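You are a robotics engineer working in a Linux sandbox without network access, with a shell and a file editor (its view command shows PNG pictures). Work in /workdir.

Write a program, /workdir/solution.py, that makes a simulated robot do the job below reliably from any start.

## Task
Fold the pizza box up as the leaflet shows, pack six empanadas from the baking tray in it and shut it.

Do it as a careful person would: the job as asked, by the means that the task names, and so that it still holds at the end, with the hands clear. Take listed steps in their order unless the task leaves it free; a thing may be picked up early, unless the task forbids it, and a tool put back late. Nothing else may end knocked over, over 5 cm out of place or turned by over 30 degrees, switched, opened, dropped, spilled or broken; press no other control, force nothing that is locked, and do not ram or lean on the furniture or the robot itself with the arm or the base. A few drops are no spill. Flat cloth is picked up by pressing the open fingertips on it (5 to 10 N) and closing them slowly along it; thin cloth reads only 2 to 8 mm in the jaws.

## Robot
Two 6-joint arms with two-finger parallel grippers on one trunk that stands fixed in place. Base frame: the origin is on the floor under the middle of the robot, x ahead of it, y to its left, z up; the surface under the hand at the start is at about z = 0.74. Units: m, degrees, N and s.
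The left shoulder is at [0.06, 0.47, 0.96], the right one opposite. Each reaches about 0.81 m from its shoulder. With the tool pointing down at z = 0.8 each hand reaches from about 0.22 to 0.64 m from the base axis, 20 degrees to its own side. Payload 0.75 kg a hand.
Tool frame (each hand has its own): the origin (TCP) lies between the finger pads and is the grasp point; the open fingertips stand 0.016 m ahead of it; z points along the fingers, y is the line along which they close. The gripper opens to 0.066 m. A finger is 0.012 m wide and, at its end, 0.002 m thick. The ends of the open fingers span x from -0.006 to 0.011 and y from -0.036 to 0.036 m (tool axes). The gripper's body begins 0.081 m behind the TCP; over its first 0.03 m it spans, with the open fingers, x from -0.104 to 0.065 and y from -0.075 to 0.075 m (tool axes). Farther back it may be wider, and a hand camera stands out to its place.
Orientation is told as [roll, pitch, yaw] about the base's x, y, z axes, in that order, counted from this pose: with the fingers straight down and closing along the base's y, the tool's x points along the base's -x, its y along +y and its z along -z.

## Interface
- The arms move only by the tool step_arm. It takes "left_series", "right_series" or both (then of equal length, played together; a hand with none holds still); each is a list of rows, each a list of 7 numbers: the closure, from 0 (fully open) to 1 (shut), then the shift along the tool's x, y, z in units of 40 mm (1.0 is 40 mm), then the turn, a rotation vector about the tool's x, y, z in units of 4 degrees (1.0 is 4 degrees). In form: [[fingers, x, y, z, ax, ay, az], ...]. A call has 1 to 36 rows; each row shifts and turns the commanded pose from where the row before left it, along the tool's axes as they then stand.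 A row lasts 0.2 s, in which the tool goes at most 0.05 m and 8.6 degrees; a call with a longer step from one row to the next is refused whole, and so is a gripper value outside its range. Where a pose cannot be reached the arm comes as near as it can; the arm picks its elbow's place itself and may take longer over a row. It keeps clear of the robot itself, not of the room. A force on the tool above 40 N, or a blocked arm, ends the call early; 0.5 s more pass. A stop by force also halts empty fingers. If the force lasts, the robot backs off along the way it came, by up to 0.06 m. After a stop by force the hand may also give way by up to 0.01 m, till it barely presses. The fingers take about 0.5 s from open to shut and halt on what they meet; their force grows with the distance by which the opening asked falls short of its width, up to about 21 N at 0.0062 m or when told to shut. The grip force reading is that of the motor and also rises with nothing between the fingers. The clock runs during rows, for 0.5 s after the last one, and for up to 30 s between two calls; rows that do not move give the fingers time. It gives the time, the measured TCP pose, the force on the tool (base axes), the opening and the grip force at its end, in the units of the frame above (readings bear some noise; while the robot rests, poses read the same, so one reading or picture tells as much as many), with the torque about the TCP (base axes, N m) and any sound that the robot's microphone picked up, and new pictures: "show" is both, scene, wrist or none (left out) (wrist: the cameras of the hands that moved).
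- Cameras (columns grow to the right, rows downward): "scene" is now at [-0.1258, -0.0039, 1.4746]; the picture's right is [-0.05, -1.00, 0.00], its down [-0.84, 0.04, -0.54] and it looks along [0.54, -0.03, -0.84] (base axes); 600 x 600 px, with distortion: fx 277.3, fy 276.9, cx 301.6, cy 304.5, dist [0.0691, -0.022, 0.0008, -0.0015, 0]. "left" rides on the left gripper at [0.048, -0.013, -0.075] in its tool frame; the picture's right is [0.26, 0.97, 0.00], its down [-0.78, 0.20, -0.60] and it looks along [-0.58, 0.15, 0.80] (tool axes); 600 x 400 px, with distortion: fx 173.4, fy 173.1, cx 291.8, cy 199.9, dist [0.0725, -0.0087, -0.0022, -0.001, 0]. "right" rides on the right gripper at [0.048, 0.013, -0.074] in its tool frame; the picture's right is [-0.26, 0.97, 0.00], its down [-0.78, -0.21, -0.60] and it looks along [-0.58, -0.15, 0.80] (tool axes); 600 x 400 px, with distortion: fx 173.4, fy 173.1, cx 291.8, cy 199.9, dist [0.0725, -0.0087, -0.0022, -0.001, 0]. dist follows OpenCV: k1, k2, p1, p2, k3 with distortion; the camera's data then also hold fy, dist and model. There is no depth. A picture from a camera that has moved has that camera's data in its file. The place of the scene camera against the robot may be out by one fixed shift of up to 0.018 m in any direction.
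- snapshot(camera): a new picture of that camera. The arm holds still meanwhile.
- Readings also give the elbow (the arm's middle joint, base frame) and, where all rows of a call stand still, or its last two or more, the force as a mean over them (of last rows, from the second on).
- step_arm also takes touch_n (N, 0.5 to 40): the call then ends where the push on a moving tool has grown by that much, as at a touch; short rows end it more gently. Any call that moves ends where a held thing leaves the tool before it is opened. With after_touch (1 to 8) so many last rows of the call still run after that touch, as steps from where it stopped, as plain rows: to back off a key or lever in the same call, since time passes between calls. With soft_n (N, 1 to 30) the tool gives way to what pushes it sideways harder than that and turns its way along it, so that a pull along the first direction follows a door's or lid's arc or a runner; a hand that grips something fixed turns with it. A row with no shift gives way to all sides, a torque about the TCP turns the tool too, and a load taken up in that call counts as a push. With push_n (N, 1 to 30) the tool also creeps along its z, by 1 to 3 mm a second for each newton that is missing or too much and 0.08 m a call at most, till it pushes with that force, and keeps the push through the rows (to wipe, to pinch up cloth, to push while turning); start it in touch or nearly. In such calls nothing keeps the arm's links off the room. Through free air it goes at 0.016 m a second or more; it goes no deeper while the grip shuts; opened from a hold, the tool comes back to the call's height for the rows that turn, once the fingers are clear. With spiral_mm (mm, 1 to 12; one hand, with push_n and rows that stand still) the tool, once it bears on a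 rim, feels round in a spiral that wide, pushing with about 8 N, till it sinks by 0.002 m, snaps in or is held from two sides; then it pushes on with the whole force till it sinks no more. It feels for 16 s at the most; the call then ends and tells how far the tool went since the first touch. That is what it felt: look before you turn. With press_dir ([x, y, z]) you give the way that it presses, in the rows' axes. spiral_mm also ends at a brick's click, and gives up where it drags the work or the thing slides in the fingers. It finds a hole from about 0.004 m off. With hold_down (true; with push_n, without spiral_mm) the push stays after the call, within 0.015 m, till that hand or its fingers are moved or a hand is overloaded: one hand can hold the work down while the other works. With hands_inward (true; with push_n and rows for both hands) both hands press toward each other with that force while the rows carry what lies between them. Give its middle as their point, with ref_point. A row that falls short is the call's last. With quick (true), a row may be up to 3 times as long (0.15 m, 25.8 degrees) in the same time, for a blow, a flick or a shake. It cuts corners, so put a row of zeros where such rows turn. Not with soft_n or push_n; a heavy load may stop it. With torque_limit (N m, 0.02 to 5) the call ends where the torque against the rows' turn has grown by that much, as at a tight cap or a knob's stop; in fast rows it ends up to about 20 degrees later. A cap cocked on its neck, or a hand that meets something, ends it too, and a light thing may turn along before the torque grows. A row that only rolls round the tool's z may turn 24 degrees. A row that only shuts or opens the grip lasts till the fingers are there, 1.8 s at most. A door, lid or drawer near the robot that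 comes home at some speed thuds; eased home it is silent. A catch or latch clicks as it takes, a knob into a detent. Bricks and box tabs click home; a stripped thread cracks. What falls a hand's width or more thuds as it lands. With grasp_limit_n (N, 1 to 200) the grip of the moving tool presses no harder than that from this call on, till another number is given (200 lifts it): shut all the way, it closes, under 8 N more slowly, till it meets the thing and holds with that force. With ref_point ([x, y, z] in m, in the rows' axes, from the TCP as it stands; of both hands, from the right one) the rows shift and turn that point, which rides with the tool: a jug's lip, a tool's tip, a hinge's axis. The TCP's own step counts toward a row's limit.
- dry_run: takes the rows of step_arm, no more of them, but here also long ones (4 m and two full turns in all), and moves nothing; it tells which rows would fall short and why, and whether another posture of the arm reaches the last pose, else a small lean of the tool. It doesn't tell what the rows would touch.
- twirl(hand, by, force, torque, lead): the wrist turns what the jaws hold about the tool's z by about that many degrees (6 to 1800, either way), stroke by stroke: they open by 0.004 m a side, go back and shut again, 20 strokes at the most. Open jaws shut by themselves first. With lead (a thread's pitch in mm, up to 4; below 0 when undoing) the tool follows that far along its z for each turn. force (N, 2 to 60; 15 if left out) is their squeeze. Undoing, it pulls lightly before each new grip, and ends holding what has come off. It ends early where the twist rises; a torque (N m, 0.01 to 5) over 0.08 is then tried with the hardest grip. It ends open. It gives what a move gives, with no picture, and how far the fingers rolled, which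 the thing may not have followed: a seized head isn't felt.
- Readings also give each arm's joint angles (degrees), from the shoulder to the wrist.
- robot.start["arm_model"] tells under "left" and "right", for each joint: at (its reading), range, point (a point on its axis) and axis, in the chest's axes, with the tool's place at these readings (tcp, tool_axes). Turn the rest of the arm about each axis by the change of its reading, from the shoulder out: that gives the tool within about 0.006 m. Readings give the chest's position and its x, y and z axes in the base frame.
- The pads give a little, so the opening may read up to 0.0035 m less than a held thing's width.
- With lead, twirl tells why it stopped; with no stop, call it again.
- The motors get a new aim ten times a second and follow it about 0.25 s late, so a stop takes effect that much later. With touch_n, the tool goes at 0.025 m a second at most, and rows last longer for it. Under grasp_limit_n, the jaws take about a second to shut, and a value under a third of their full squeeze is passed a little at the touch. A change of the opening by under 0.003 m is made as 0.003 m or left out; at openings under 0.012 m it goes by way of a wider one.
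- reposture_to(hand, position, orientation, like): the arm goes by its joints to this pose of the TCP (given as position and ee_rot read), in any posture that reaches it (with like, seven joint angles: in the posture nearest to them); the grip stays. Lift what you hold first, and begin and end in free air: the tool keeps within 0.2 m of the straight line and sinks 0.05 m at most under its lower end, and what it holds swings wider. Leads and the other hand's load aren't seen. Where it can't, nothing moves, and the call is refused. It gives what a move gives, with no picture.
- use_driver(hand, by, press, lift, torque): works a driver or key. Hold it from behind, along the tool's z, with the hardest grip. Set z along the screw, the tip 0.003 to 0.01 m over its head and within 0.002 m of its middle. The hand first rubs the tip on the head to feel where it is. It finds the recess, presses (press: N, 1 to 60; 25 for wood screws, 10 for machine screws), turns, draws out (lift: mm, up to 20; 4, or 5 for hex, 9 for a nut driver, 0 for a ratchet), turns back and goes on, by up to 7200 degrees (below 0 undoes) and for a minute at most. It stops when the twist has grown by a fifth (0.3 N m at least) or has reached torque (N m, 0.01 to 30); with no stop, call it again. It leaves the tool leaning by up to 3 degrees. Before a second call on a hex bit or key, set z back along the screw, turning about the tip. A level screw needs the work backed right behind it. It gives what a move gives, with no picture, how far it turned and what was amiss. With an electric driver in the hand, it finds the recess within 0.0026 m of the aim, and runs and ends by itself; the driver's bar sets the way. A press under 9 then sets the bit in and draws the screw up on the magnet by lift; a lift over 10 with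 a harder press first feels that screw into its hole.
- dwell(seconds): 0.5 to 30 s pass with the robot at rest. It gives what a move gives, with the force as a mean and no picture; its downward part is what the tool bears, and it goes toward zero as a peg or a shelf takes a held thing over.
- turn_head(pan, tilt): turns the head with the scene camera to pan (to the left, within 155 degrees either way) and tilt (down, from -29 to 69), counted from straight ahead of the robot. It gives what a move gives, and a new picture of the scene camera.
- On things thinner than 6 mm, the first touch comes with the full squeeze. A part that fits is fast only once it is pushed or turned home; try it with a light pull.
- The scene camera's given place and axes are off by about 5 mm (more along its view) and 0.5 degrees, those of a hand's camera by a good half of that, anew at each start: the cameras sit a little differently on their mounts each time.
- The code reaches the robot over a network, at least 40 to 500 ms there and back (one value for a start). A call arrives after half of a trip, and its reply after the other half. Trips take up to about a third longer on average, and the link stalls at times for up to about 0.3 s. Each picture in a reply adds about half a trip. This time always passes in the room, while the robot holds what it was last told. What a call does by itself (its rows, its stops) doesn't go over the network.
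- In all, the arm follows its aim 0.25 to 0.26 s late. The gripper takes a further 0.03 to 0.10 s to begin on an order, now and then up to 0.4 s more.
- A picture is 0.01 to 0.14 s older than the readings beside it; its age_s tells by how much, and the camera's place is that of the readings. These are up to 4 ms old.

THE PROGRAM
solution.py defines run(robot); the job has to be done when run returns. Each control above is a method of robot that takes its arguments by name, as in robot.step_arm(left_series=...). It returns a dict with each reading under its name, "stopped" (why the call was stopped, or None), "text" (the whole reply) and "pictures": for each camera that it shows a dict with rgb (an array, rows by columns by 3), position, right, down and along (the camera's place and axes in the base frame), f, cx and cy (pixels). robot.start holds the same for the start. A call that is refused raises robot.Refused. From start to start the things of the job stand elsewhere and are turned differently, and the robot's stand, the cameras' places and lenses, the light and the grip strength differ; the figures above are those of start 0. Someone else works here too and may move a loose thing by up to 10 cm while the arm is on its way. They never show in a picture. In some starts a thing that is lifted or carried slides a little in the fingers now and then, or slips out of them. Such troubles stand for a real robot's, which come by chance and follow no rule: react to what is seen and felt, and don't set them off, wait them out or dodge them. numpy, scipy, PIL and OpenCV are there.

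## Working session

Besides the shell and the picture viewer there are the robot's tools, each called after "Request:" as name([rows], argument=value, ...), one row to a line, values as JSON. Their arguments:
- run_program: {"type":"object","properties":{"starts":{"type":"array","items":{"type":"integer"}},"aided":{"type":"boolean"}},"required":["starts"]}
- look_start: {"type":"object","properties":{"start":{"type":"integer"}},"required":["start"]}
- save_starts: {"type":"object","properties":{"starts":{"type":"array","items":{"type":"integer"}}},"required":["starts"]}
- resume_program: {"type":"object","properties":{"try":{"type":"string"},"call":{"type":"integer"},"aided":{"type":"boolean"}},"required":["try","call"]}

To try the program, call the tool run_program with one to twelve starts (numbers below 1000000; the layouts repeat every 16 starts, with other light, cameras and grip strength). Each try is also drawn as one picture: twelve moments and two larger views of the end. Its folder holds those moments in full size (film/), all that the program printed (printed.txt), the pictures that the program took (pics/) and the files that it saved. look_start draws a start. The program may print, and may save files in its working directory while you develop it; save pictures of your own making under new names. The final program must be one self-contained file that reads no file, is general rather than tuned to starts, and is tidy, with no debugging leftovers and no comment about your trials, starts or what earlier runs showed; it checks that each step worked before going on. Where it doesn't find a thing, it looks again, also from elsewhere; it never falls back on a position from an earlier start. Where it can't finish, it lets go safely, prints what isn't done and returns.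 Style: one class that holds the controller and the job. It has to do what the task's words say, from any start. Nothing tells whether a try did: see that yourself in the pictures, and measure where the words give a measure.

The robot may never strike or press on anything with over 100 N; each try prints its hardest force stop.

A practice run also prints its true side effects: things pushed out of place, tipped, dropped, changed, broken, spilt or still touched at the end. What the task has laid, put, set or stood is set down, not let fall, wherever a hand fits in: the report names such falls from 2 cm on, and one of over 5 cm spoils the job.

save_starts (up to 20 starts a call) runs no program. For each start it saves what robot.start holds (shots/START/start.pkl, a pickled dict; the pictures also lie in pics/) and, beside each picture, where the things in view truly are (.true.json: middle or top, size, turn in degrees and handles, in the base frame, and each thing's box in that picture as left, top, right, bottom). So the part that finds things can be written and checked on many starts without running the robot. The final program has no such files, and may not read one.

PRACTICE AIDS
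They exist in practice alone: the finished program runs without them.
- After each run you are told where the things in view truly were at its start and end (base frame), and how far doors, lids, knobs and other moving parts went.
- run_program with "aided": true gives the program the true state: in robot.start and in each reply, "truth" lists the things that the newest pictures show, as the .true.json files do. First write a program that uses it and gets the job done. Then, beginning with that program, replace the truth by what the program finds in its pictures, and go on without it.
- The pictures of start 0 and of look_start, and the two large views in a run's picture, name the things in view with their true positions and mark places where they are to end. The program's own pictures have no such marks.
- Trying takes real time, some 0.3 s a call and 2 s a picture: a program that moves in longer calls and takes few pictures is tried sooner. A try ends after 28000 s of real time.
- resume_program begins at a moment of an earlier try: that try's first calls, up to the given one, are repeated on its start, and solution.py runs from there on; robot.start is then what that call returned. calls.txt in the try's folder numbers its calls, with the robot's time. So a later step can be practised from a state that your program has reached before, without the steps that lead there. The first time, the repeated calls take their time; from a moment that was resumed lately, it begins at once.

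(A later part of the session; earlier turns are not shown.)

View /workdir/runs/090_start119/film.png

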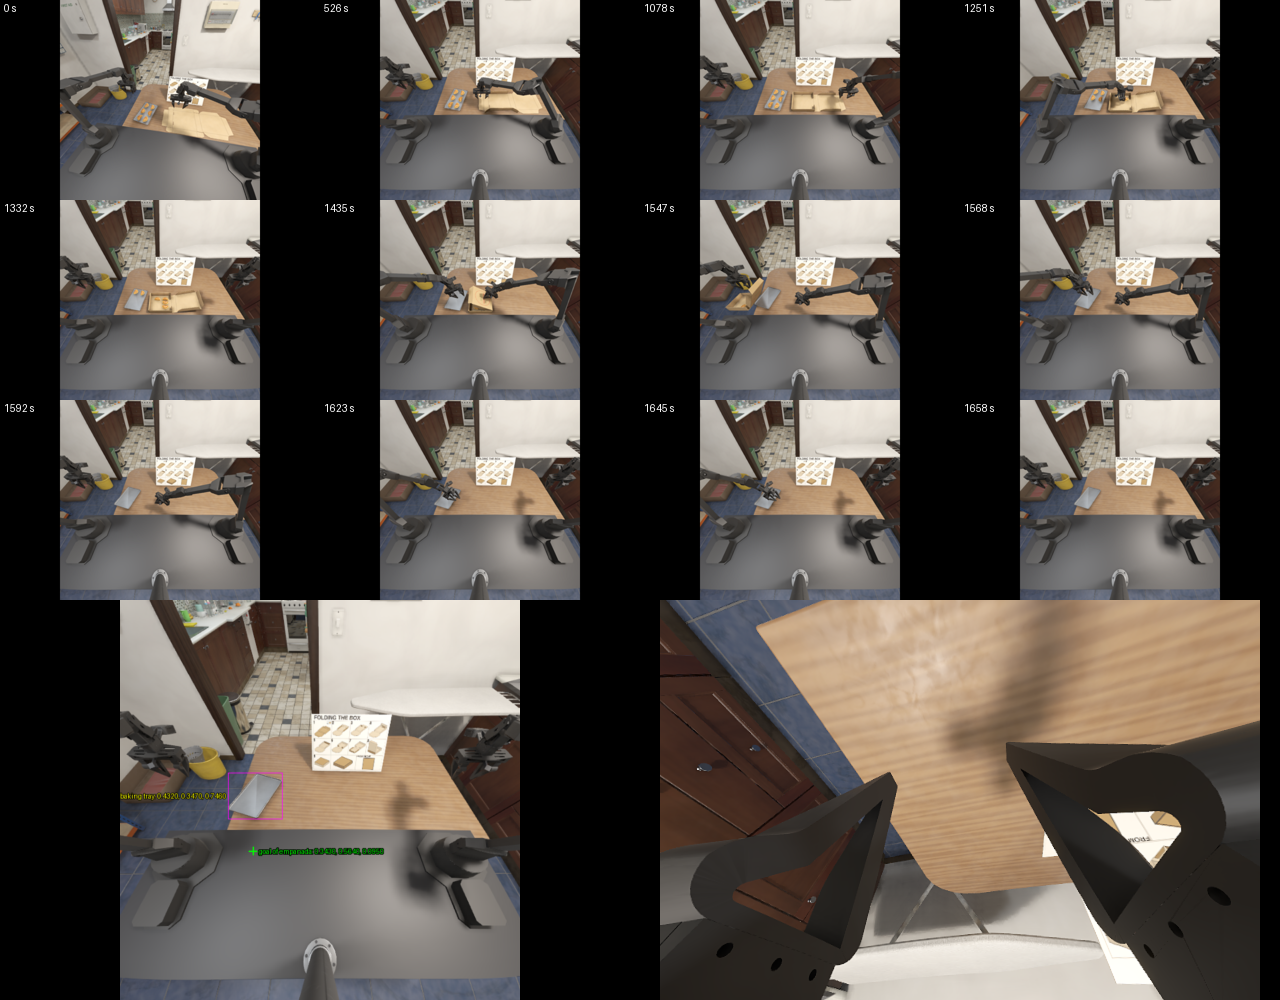

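```bash
cd /workdir && wc -l src/*.py && cat src/g_lid.py && echo ------------- && cat bak_086/g_lid.py
```

```text
  134 src/a_head.py
  309 src/b_see.py
  163 src/c_core.py
   97 src/d_look.py
  222 src/e_fold.py
  198 src/f_walls.py
   89 src/g_lid.py
   64 src/h_pack.py
  170 src/i_job.py
   18 src/z_run.py
 1464 total

    # ---- the lid
    def on_lid(self, back, lid, r, up=0.0):
        """A place on the lid's middle line, r from its crease and up from it on the inside."""
        p = rot(-X, back) @ (rot(-X, lid) @ [0, -r, up] - Y * 0.0505)
        return self.spot(*p + [0, -0.112, CARD / 2])

    def hoist(self, h):
        """Takes the lid by its flap and raises it, so that the back wall is creased and the lid stays off the table."""
        _, n, _, side, lean = self.hinge('flap', 0)

        def pose(angle, lid, off=0.0):
            R = rot(np.cross(self.box()[1] @ -Y, Z), angle + max(62, self.angle('flap')) - 90)
            return at(self.on_lid(angle - lid, lid, 0.2095) + R @ Z * (0.018 + off),
                      R @ rot(n, np.interp(angle, [45, 75], [0, 18])) @ self.hinge('flap', 0)[4](0))
        now = lambda off=0.0: pose(self.angle('back') + self.angle('lid'), self.angle('lid'), off)
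        self.hover(h, lambda: now(0.07))
        self.go(h, now(0.04), jaws=0.04)
        self.settle(h, tries=2)
        self.go(h, now())
        self.settle(h, tries=1)
        self.grip(h, 0)
        self.show('flap', h)
        if self.width(h) > 0.0004:
            # A pull along the lid keeps its crease from giving in place of the back wall's.
            start, lid = self.angle('back') + self.angle('lid'), self.angle('lid')
            for part in np.split(np.linspace(start + 5, 80, 18), 3):
                pull = rot(np.cross(n, Z), part[-1]) @ -n * np.interp(part[-1], [25, 55], [1, 4])
                self.go(h, *[pose(a, np.interp(a - start, [0, 30], [lid, 13])) for a in part], step=0.012, load=(pull, tip()))
                self.probe(h, 'back', 'lid', 'flap')
                self.show('hoist', h)
            self.go(h, *[pose(a, 0) for a in np.arange(70, 23, -4)], step=0.012)
            self.x[[ANGLE['back'], ANGLE['lid']]] = np.radians([26, 0])
        self.grip(h, 0.04)
        self.go(h, now(0.07))

    def swing(self, h, stop):
        """Carries the lid over on the back of one hand's shut fingers, while the other keeps the box from sliding."""
        brace = lambda y, z: at(self.spot(0, y, z), tool(-Z - self.box()[1] @ Y, self.box()[1] @ Y))
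        self.hover(stop, lambda: brace(0.126, 0.11), z=0.88)
        self.go(stop, brace(0.126, 0.03), jaws=0, grasp_limit_n=200)
        self.settle(stop, tries=1)
        self.go(stop, brace(0.116, 0.03))
        R, back, lid = self.hinge('flap', 0)[4](-45), self.angle('back'), self.angle('lid')
        if back + lid > 70:
            # Once both creases are soft, only a push low on the lid stands the back wall up.
            start = self.on_lid(back, lid, 0.015) - self.box()[1] @ Y * 0.08
            path = [(a, lid, 0.015) for a in np.linspace(back - 10, 90, 8)]
            path += [(90, lid + (60 - lid) * f, 0.015 + 0.085 * f) for f in np.linspace(0.1, 1, 8)]
        else:
            start, angles = self.on_lid(0, 0, 0.26, 0.03), np.r_[np.linspace(back + lid - 3, 125, 29), np.linspace(129, 150, 7)]
            lids = np.maximum(np.clip(0.2 * angles, lid, max(lid, 12)), angles - 90)
            path = zip(angles - lids, lids, np.interp(angles, [110, 140], [0.188, 0.1]))
        self.over(h, at(start, R), 0.95, 0)
        path = [at(self.on_lid(*place, -0.003), R) for place in path]
        self.go(h, path[0])
        self.go(h, *path[1:], step=0.012)
        self.show('swung', h)
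        self.probe(stop, 'back', 'lid', 'flap', ('wing', 1), ('wing', -1))
        (p, R), n = self.aim[stop], self.box()[1] @ Y
        self.go(stop, (p + n * 0.04 + Z * 0.01, R), (p + n * 0.08 + Z * 0.12, R))

    def tuck(self, h, other):
        """Lowers the lid with one open finger while the other's pad bends the flap in behind the front wall."""
        _, n, _, side, lean = self.hinge('front', 0)
        inner, outer = tip(side, WIDE), tip(-side, WIDE)
        pose = lambda lid, r, a, up=0.0: at(self.on_lid(90, lid, r, -0.002) + Z * up, lean(a), inner)
        start = min(52, self.angle('back') + self.angle('lid') - 94)
        p, R = pose(start, 0.193, -20, 0.03)
        self.go(h, (p + n * 0.08 + Z * 0.01, R), (p, R), jaws=WIDE)
        self.settle(h, tries=1)
        self.go(h, *[pose(lid, 0.193, -20) for lid in np.linspace(start + 3, 65, 3)], step=0.008)
        self.probe(h, 'back', 'lid', 'flap')
        (p, R), Q, T = self.aim[other], self.spot(0, -0.126, 0.02), tool(-Z * 0.866 + n * 0.5, self.box()[1] @ X)
        self.go(other, (p - R[:, 2] * 0.04, R), at(Q - n * 0.03 + Z * 0.1, T), at(Q - n * 0.02, T), at(Q + n * 0.004, T), jaws=0.05)
        self.probe(h, 'back', 'lid', 'flap')
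        for lid, r, a, force in ((67, 0.182, -23, 1), (69, 0.165, -28, 4), (71, 0.15, -31, 5), (75, 0.14, -30, 5),
                                 (79, 0.14, -24, 5), (83, 0.145, -15, 5), (85, 0.148, -7, 4), (86, 0.165, -6, 0), (87, 0.185, -7, 0)):
            self.press(h, pose(lid, r, a), step=0.004, turn=3, load=(n * force + Z * 2 * (lid > 80), outer))
            self.note('%d:' % lid)
            self.probe(h, 'back', 'lid', 'flap')
        self.go(h, pose(89, 0.185, -12), step=0.004, load=(Z * 6, inner))
        self.probe(h, 'back', 'lid', 'flap')
        p, R = self.aim[other]
        self.go(other, (p - n * 0.03, R))
        self.rise(other)
        p, R = self.aim[h]
        self.go(h, (p + Z * 0.02, R), step=0.004)
        self.rise(h, 0.9)
-------------

    # ---- the lid
    def on_lid(self, back, lid, r, up=0.0):
        """A place on the lid's middle line, r from its crease and up from it on the inside."""
        p = rot(-X, back) @ (rot(-X, lid) @ [0, -r, up] - Y * 0.0505)
        return self.spot(*p + [0, -0.112, CARD / 2])

    def hoist(self, h):
        """Takes the lid by its flap and raises it, so that the back wall is creased and the lid stays off the table."""
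        _, n, _, side, lean = self.hinge('flap', 0)

        def pose(angle, lid=0, off=0.0):
            R = rot(np.cross(self.box()[1] @ -Y, Z), angle + max(62, self.angle('flap')) - 90)
            return at(self.on_lid(angle - lid, lid, 0.2095) + R @ Z * (0.018 + off),
                      R @ rot(n, np.interp(angle, [45, 75], [0, 18])) @ self.hinge('flap', 0)[4](0))
        self.hover(h, lambda: pose(self.angle('back'), off=0.07))
        start = self.angle('back')
        self.go(h, pose(start, off=0.04), jaws=0.04)
        self.settle(h, tries=2)
        self.go(h, pose(start))
        self.settle(h, tries=1)
        self.grip(h, 0, grasp_limit_n=10)
        self.show('flap', h)
        if self.width(h) > 0.0004:
            self.go(h, *[pose(a, min(13, 0.45 * (a - start))) for a in np.linspace(start + 5, 80, 17)], step=0.012)
            self.probe(h, 'back', 'lid', 'flap')
            self.go(h, *[pose(a) for a in np.arange(70, 23, -4)], step=0.012)
            start = 26
        self.grip(h, 0.04, grasp_limit_n=200)
        self.go(h, pose(start, off=0.07))

    def swing(self, h, stop):
        """Carries the lid over on the back of one hand's shut fingers, while the other keeps the box from sliding."""
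        B = self.box()[1]
        brace = lambda y, z: at(self.spot(0, y, z), tool(-Z - self.box()[1] @ Y, self.box()[1] @ Y))
        self.hover(stop, lambda: brace(0.126, 0.11), z=0.88)
        self.go(stop, brace(0.126, 0.03), jaws=0, grasp_limit_n=200)
        self.settle(stop, tries=1)
        self.go(stop, brace(0.116, 0.03))
        R, start = self.hinge('flap', 0)[4](-45), min(115, self.angle('back') + self.angle('lid') - 3)

        def pose(angle):
            lid = max(min(12, 0.2 * angle), angle - 90)
            return at(self.on_lid(angle - lid, lid, np.interp(angle, [110, 140], [0.188, 0.1]), -0.003), R)
        self.over(h, at(self.on_lid(0, 0, 0.26, 0.03), R), 0.95, 0)
        self.go(h, pose(start))
        self.go(h, *[pose(a) for a in np.linspace(start + 4, 125, 28)], step=0.012)
        self.probe(stop, 'back', 'lid', 'flap', ('wing', 1), ('wing', -1))
        self.go(h, *[pose(a) for a in np.linspace(129, 150, 7)], step=0.012)
        self.show('swung', h)
        self.probe(stop, 'back', 'lid', 'flap', ('wing', 1), ('wing', -1))

    def tuck(self, h, other):
        """Lowers the lid with one finger while the second bends the flap in behind the front wall."""
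        _, n, _, side, lean = self.hinge('front', 0)
        top = lambda lid: self.on_lid(90, lid, 0.185, -0.002)

        def pinch(lid, place, load):
            gap = place - top(lid)
            w = np.linalg.norm(gap)
            self.press(h, at(top(lid), lean(np.degrees(np.arcsin(gap[2] / w))), tip(side, w)), jaws=[min(w, WIDE)],
                       step=0.004, rows=3, load=(load, tip(-side, w)))
            self.note('%d:w%.0f' % (lid, (self.width(h) - w) * 1000))
            self.probe(h, 'back', 'lid', 'flap')
        inner, (p, R) = tip(side, 0.056), self.aim[h]
        self.go(h, (p + n * 0.04 + Z * 0.01, R), (p + n * 0.08 + Z * 0.12, R), at(top(60) + n * 0.06 + Z * 0.03, lean(-15), inner),
                at(top(60) + Z * 0.02, lean(-15), inner), jaws=[0, 0, 0.056, 0.056])
        self.settle(h, tries=1)
        self.go(h, at(top(64), lean(-15), inner), step=0.008)
        (p, R), Q, T = self.aim[other], self.spot(0, -0.126, 0.02), tool(-Z * 0.866 + n * 0.5, self.box()[1] @ X)
        self.go(other, (p - R[:, 2] * 0.04, R), at(Q - n * 0.03 + Z * 0.1, T), at(Q - n * 0.02, T), at(Q + n * 0.004, T), jaws=0.05)
        for lid, flap, d in ((68, 75, 0.03), (72, 92, 0.028), (76, 97, 0.026), (80, 95, 0.025), (82, 92, 0.022), (84, 88, 0.017)):
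            down = self.box()[1] @ rot(-X, 90 + lid + flap) @ [0, -d, -0.002]
            pinch(lid, self.on_lid(90, lid, 0.2095) + down, n * 3 + Z * 3 * (lid > 79))
        for lid, y in ((86, 0.112), (87, 0.135)):
            pinch(lid, self.spot(0, y, 0.056), Z * 2)
        inner = tip(side, WIDE)
        self.go(h, at(top(89), lean(-12), inner), jaws=[WIDE], step=0.004, load=(Z * 6, inner))
        self.probe(h, 'back', 'lid', 'flap')
        p, R = self.aim[other]
        self.go(other, (p - n * 0.03, R))
        self.rise(other)
        p, R = self.aim[h]
        self.go(h, (p + Z * 0.02, R), step=0.004)
        self.rise(h, 0.9)
```

```bash
cd /workdir && cat src/a_head.py src/c_core.py
```

```text
import re
import cv2
import numpy as np
from scipy.spatial.transform import Rotation as Rot

X, Y, Z = np.eye(3)
DOWN = np.diag([-1.0, 1.0, -1.0])
SIDE = {'left': -1, 'right': 1}
UPPER = np.array([0.06, 0.0, 0.3])
FORE, HAND = 0.3, 0.1996
FLANGE = np.array([[0, 0, 1], [0, 1, 0], [-1, 0, 0.0]])
GIVE = np.radians([0.5, 0.27, 0.22, 0.5, 0.42, 2.0])
PLAY = np.radians([0.24, 0.2, 0.34, 0.16, 0.15, 0.2])
LOWEST, HIGHEST = np.radians([[-170, -100, -74, -170, 12, -170], [170, 66, 84, 170, 122, 170]])
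WIDE = 0.066
TABLE = 0.74
CARD = 0.003


def unit(v):
    v = np.array(v, float)
    return v / np.linalg.norm(v)


def rot(axis, deg):
    return Rot.from_rotvec(unit(axis) * np.radians(deg)).as_matrix()


def spin(k, a):
    c, s = np.cos(a), np.sin(a)
    M = np.eye(3)
    i, j = (k + 1) % 3, (k + 2) % 3
    M[i, i] = M[j, j] = c
    M[j, i], M[i, j] = s, -s
    return M


def shoulder(h):
    return np.array([0.06, -0.47 * SIDE[h], 0.96])


def frames(h, q):
    S = shoulder(h)
    A = spin(2, q[0])
    B = A @ spin(1, q[1])
    C = B @ spin(1, q[2])
    D = C @ spin(0, q[3])
    F = D @ spin(1, q[4])
    E = S + B @ UPPER
    W = E + C[:, 0] * FORE
    axes = np.array([A[:, 2], A[:, 1], B[:, 1], C[:, 0], D[:, 1], F[:, 0]])
    return W + F[:, 0] * HAND, F @ spin(0, q[5]) @ FLANGE, np.array([S, S, E, W, W, W]), axes


def fk(h, q):
    return frames(h, q)[:2]


def ik(h, p, R):
    d = p - R[:, 2] * HAND - shoulder(h)
    r, far, a = np.hypot(d[0], d[1]), np.linalg.norm(d), np.linalg.norm(UPPER)
    if far > a + FORE - 1e-4:
        return None
    rise = np.arctan2(d[2], r) + np.arccos((a * a + far * far - FORE ** 2) / (2 * a * far))
    q0, q1 = np.arctan2(d[1], d[0]), np.arctan2(UPPER[2], UPPER[0]) - rise
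    q2 = -np.arctan2(d[2] - a * np.sin(rise), r - a * np.cos(rise)) - q1
    M = (spin(2, q0) @ spin(1, q1 + q2)).T @ R @ FLANGE.T
    return np.array([q0, q1, q2, np.arctan2(M[1, 0], -M[2, 0]), np.arccos(np.clip(M[0, 0], -1, 1)),
                     np.arctan2(M[0, 1], M[0, 2])])


def reachable(h, pose):
    q = ik(h, *pose)
    return q is not None and bool(((LOWEST < q) & (q < HIGHEST)).all())


def nearest(h, pose):
    """That pose, drawn toward the middle of the arm's reach as far as it needs to be."""
    middle = np.array([0.38, -0.25 * SIDE[h], pose[0][2]])
    poses = ((pose[0] + (middle - pose[0]) * f, pose[1]) for f in np.arange(0, 1, 0.025))
    return next((p for p in poses if reachable(h, p) and p[0][0] > 0.22), pose)


def yielding(h, q, load=None):
    """How far the joints give way under the arm's weight and a load (force, tool point)."""
    P, R, pts, axes = frames(h, q)
    lever = lambda at, force: (np.cross(at - pts, force) * axes).sum(1)
    w, p = lever(pts[3], -Z), lever(P, -Z)
    give = np.radians([0, 2.1 * w[1] + 0.5 * p[1], 0.5 * w[2] + 0.6 * p[2], 2 * p[3], 0.1 + 1.5 * p[4], 0])
    return give if load is None else give + GIVE * lever(P + R @ load[1], load[0])


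def between(a, b, step, turn, n=1):
    rv = Rot.from_matrix(a[1].T @ b[1]).as_rotvec()
    n = int(np.ceil(max(n, np.linalg.norm(b[0] - a[0]) / step, np.degrees(np.linalg.norm(rv)) / turn) - 1e-6))
    return [(a[0] + (b[0] - a[0]) * t, a[1] @ Rot.from_rotvec(rv * t).as_matrix()) for t in np.arange(1, n + 1) / n]


def tip(side=0, width=0.0):
    """The end of one finger's pad (side 1 or -1) or the point between them, in the tool frame."""
    return np.array([0.0025, side * width / 2, 0.016])


def at(point, R, t=tip()):
    """The pose that puts the tool point t at this place."""
    return np.array(point, float) - R @ t, R


def tool(z, y):
    z = unit(z)
    y = unit(y - z * (y @ z))
    return np.c_[np.cross(y, z), y, z]


def leaning(h, p, least=0):
    """The hand's natural posture at a place: fingers down, leaning outward as far as the reach needs."""
    v = (p - shoulder(h)) * [1, 1, 0]
    a = max(np.radians(least), np.arcsin(np.clip((np.linalg.norm(v) - 0.535) / 0.2156, 0, 0.75)))
    return tool(unit(v) * np.sin(a) - Z * np.cos(a), np.cross(Z, v))


def rim(length, d, angle, lean):
    """A raised panel's edge from a fingertip that stands d inside its crease: across the jaws, and up the finger."""
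    a, b = np.radians([angle, lean])
    u, v = d + length * np.cos(a) + CARD / 2 * np.sin(a), length * np.sin(a) - CARD / 2 * (1 + np.cos(a))
    return u * np.cos(b) + v * np.sin(b), v * np.cos(b) - u * np.sin(b)


def span(length, d, angle, lean):
    """The opening at which the other finger then holds the panel at that angle."""
    if angle <= lean + 90:
        return rim(length, d, angle, lean)[0]
    a, b = np.radians([angle, lean])
    return (d * np.sin(a) + CARD / 2 * (1 + np.cos(a))) / np.sin(a - b)


class GiveUp(Exception):
    pass


class Job:
    def __init__(self, robot):
        self.robot, self.now = robot, robot.start
        self.x = np.r_[0.42, -0.1, np.zeros(64)]
        self.jaws = {h: self.now[h + '_opening'] for h in SIDE}
        self.cmd = {h: self.read(h) for h in SIDE}
        self.aim, self.way, self.bias, self.load = {}, {}, {}, {}
        self.casts = {name: [] for name in MOUNT}
        self.pinched = self.taken = self.why = None
        self.adrift = set(SIDE)
        self.clicks = self.share = 0
        self.slots = [(x, y, lean) for y, lean in ((-0.045, 20), (0.035, 8)) for x in (0.056, 0, -0.054)]
        for h in SIDE:
            self.resync(h)

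    # ---- arms
    def read(self, h):
        return (np.array(self.now[h + '_position']),
                Rot.from_euler('xyz', self.now[h + '_ee_rot'], degrees=True).as_matrix() @ DOWN)

    def joints(self, h):
        a, s = np.radians(self.now[h + '_joint angles']), SIDE[h]
        q = ik(h, *self.read(h))
        if q is None:
            q = np.array([s * a[0], a[1], a[3] - np.pi / 2, s * a[4], a[5], s * a[6]])
        return q + self.x[OFFSET[h]]

    def pose(self, h):
        return fk(h, self.joints(h))

    def point(self, h, t):
        p, R = self.pose(h)
        return p + R @ t

    def width(self, h):
        return self.now[h + '_opening']

    def force(self, h):
        return np.array(self.now[h + '_wrist_force'])

    def resync(self, h):
        q = self.joints(h)
        give, asked = yielding(h, q), ik(h, *self.cmd[h])
        self.aim[h], self.bias[h], self.load[h] = fk(h, q), np.zeros(6), (np.zeros(3), tip())
        self.way[h] = np.zeros(6) if asked is None else np.clip(
            (asked + self.x[OFFSET[h]] + give - q) / (PLAY + 0.4 * abs(give)), -1, 1)

    def reposture(self, h, p, R):
        q, s = ik(h, np.array(p, float), R) - self.x[OFFSET[h]], SIDE[h]
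        p, R = fk(h, q)
        like = np.degrees([s * q[0], q[1], 0, q[2] + np.pi / 2, s * q[3], q[4], s * q[5]])
        self.now = self.robot.reposture_to(hand=h, position=p.tolist(), like=like.tolist(),
                                           orientation=Rot.from_matrix(R @ DOWN).as_euler('xyz', degrees=True).tolist())
        self.cmd[h] = p, R
        self.adrift.discard(h)
        self.resync(h)

    def lay(self, h, poses, jaws=None, load=None, step=0.025, turn=6, rows=1):
        """Commanded poses and openings that bring the soft arm through the poses, bearing the load at the last."""
        path, last = [], self.aim[h]
        jaws = np.broadcast_to(self.jaws[h] if jaws is None else jaws, len(poses))
        ramp, width = np.ndim(jaws.base) > 0, self.jaws[h]
        for pose, w in zip(poses, jaws):
            part = between(last, pose, step, turn, rows)
            path += zip(part, np.linspace(width if ramp else w, w, len(part) + 1)[1:])
            last, width = pose, w
        load, old = load or (np.zeros(3), self.load[h][1]), self.load[h]
        plan, q0, cmd = [], ik(h, *self.aim[h]), self.cmd[h]
        for i, (pose, w) in enumerate(path):
            q, f = ik(h, *pose), (i + 1) / len(path)
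            if q is None:
                raise GiveUp('a place is out of reach')
            self.way[h], q0 = np.clip(self.way[h] + (q - q0) / np.radians(0.25), -1, 1), q
            give = yielding(h, q, (old[0] + (load[0] - old[0]) * f, old[1] + (load[1] - old[1]) * f))
            nxt = fk(h, q - self.x[OFFSET[h]] - give + (PLAY + 0.4 * abs(give)) * self.way[h] + self.bias[h])
            plan += [(c, w) for c in between(cmd, nxt, 0.048, 8.4)]
            cmd = nxt
        self.aim[h], self.load[h] = last, load
        return plan

    def play(self, plans, **options):
        n = max(map(len, plans.values()))
        for i in range(0, n, 36):
            series, past = {}, {}
            for h, plan in plans.items():
                (p, R), rows = self.cmd[h], []
                past[h] = [(self.cmd[h], self.jaws[h])] + (plan + [plan[-1]] * n)[i:min(n, i + 36)]
                for (p2, R2), w in past[h][1:]:
                    turn = np.degrees(Rot.from_matrix(R.T @ R2).as_rotvec())
                    rows.append(np.r_[np.clip(1 - w / WIDE, 0, 1), R.T @ (p2 - p) / 0.04, turn / 4].tolist())
                    p, R = p2, R2
                series[h + '_series'], (self.cmd[h], self.jaws[h]) = rows, past[h][-1]
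            self.now = self.robot.step_arm(**series, **options)
            self.clicks += sum(line.count('click') for line in self.now['text'].split('\n') if 'heard' in line)
            why = self.now['stopped']
            if why:
                row = re.search(r'row (\d+)', why)
                for h in plans:
                    self.jaws[h] = past[h][min(int(row[1]), len(past[h]) - 1) if row else 1][1]
                self.halted(plans)
                self.why = why
                return False
        return True

    def halted(self, moved):
        """A stop sets both arms' commands to about where they are: a hand that only pressed has to press again."""
        pressing = {h: (self.aim[h], self.load[h]) for h in SIDE if h not in moved and self.load[h][0].any()}
        for h in SIDE:
            self.cmd[h] = self.read(h)
            self.adrift.add(h)
            self.resync(h)
        for h, (pose, load) in pressing.items():
            self.go(h, pose, load=load, rows=2)

    def go(self, h, *poses, jaws=None, load=None, step=0.025, turn=6, rows=1, **options):
        return self.play({h: self.lay(h, poses, jaws, load, step, turn, rows)}, **options)

    def grip(self, h, width, **options):
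        return self.play({h: [(self.cmd[h], width)]}, **options)

    def settle(self, h, within=0.001, tries=3):
        """Takes out what the joints' friction has left between the pose aimed at and the one read."""
        for _ in range(tries):
            if np.linalg.norm(self.aim[h][0] - self.pose(h)[0]) < within:
                return
            error = ik(h, *self.aim[h]) - self.joints(h)
            large = abs(error) > np.radians([0.08, 0.08, 0.1, 0.2, 0.2, 0.4])
            self.bias[h] += np.where(large, 0.8 * error, 0)
            self.way[h] = np.where(large, np.sign(error), self.way[h])
            self.go(h, self.aim[h], load=self.load[h])

    def travel(self, h, pose, jaws=None):
        """A move through free air, joint by joint."""
        if not reachable(h, pose):
            raise GiveUp('a place is out of reach')
        if h in self.adrift:
            self.reposture(h, *self.aim[h])
        a, b = ik(h, *self.aim[h]), ik(h, *pose)
        n = int(abs(b - a).max() / 0.11) + 1
        self.go(h, *[fk(h, a + (b - a) * (k + 1) / n) for k in range(n)], jaws=jaws, step=0.045, turn=8.2)

    def rise(self, h, z=0.86):
        p, R = self.aim[h]
        if p[2] < z - 0.005:
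            self.go(h, (p + Z * 0.004, R), nearest(h, (np.r_[p[:2], z], R)))

    def over(self, h, pose, z=0.86, jaws=None):
        """Goes to a pose by way of the height z, unless it is close by."""
        p, R = pose
        if np.linalg.norm((p - self.aim[h][0])[:2]) > 0.035 or np.trace(R.T @ self.aim[h][1]) < 2.5 or h in self.adrift:
            self.rise(h, z)
            self.travel(h, nearest(h, (np.r_[p[:2], max(z, p[2])], R)), jaws)
        self.go(h, pose, jaws=jaws)

    def park(self, h):
        self.rise(h, 0.88)
        self.travel(h, (np.array([0.33, -0.53 * SIDE[h], 1.0]), DOWN), WIDE)
```

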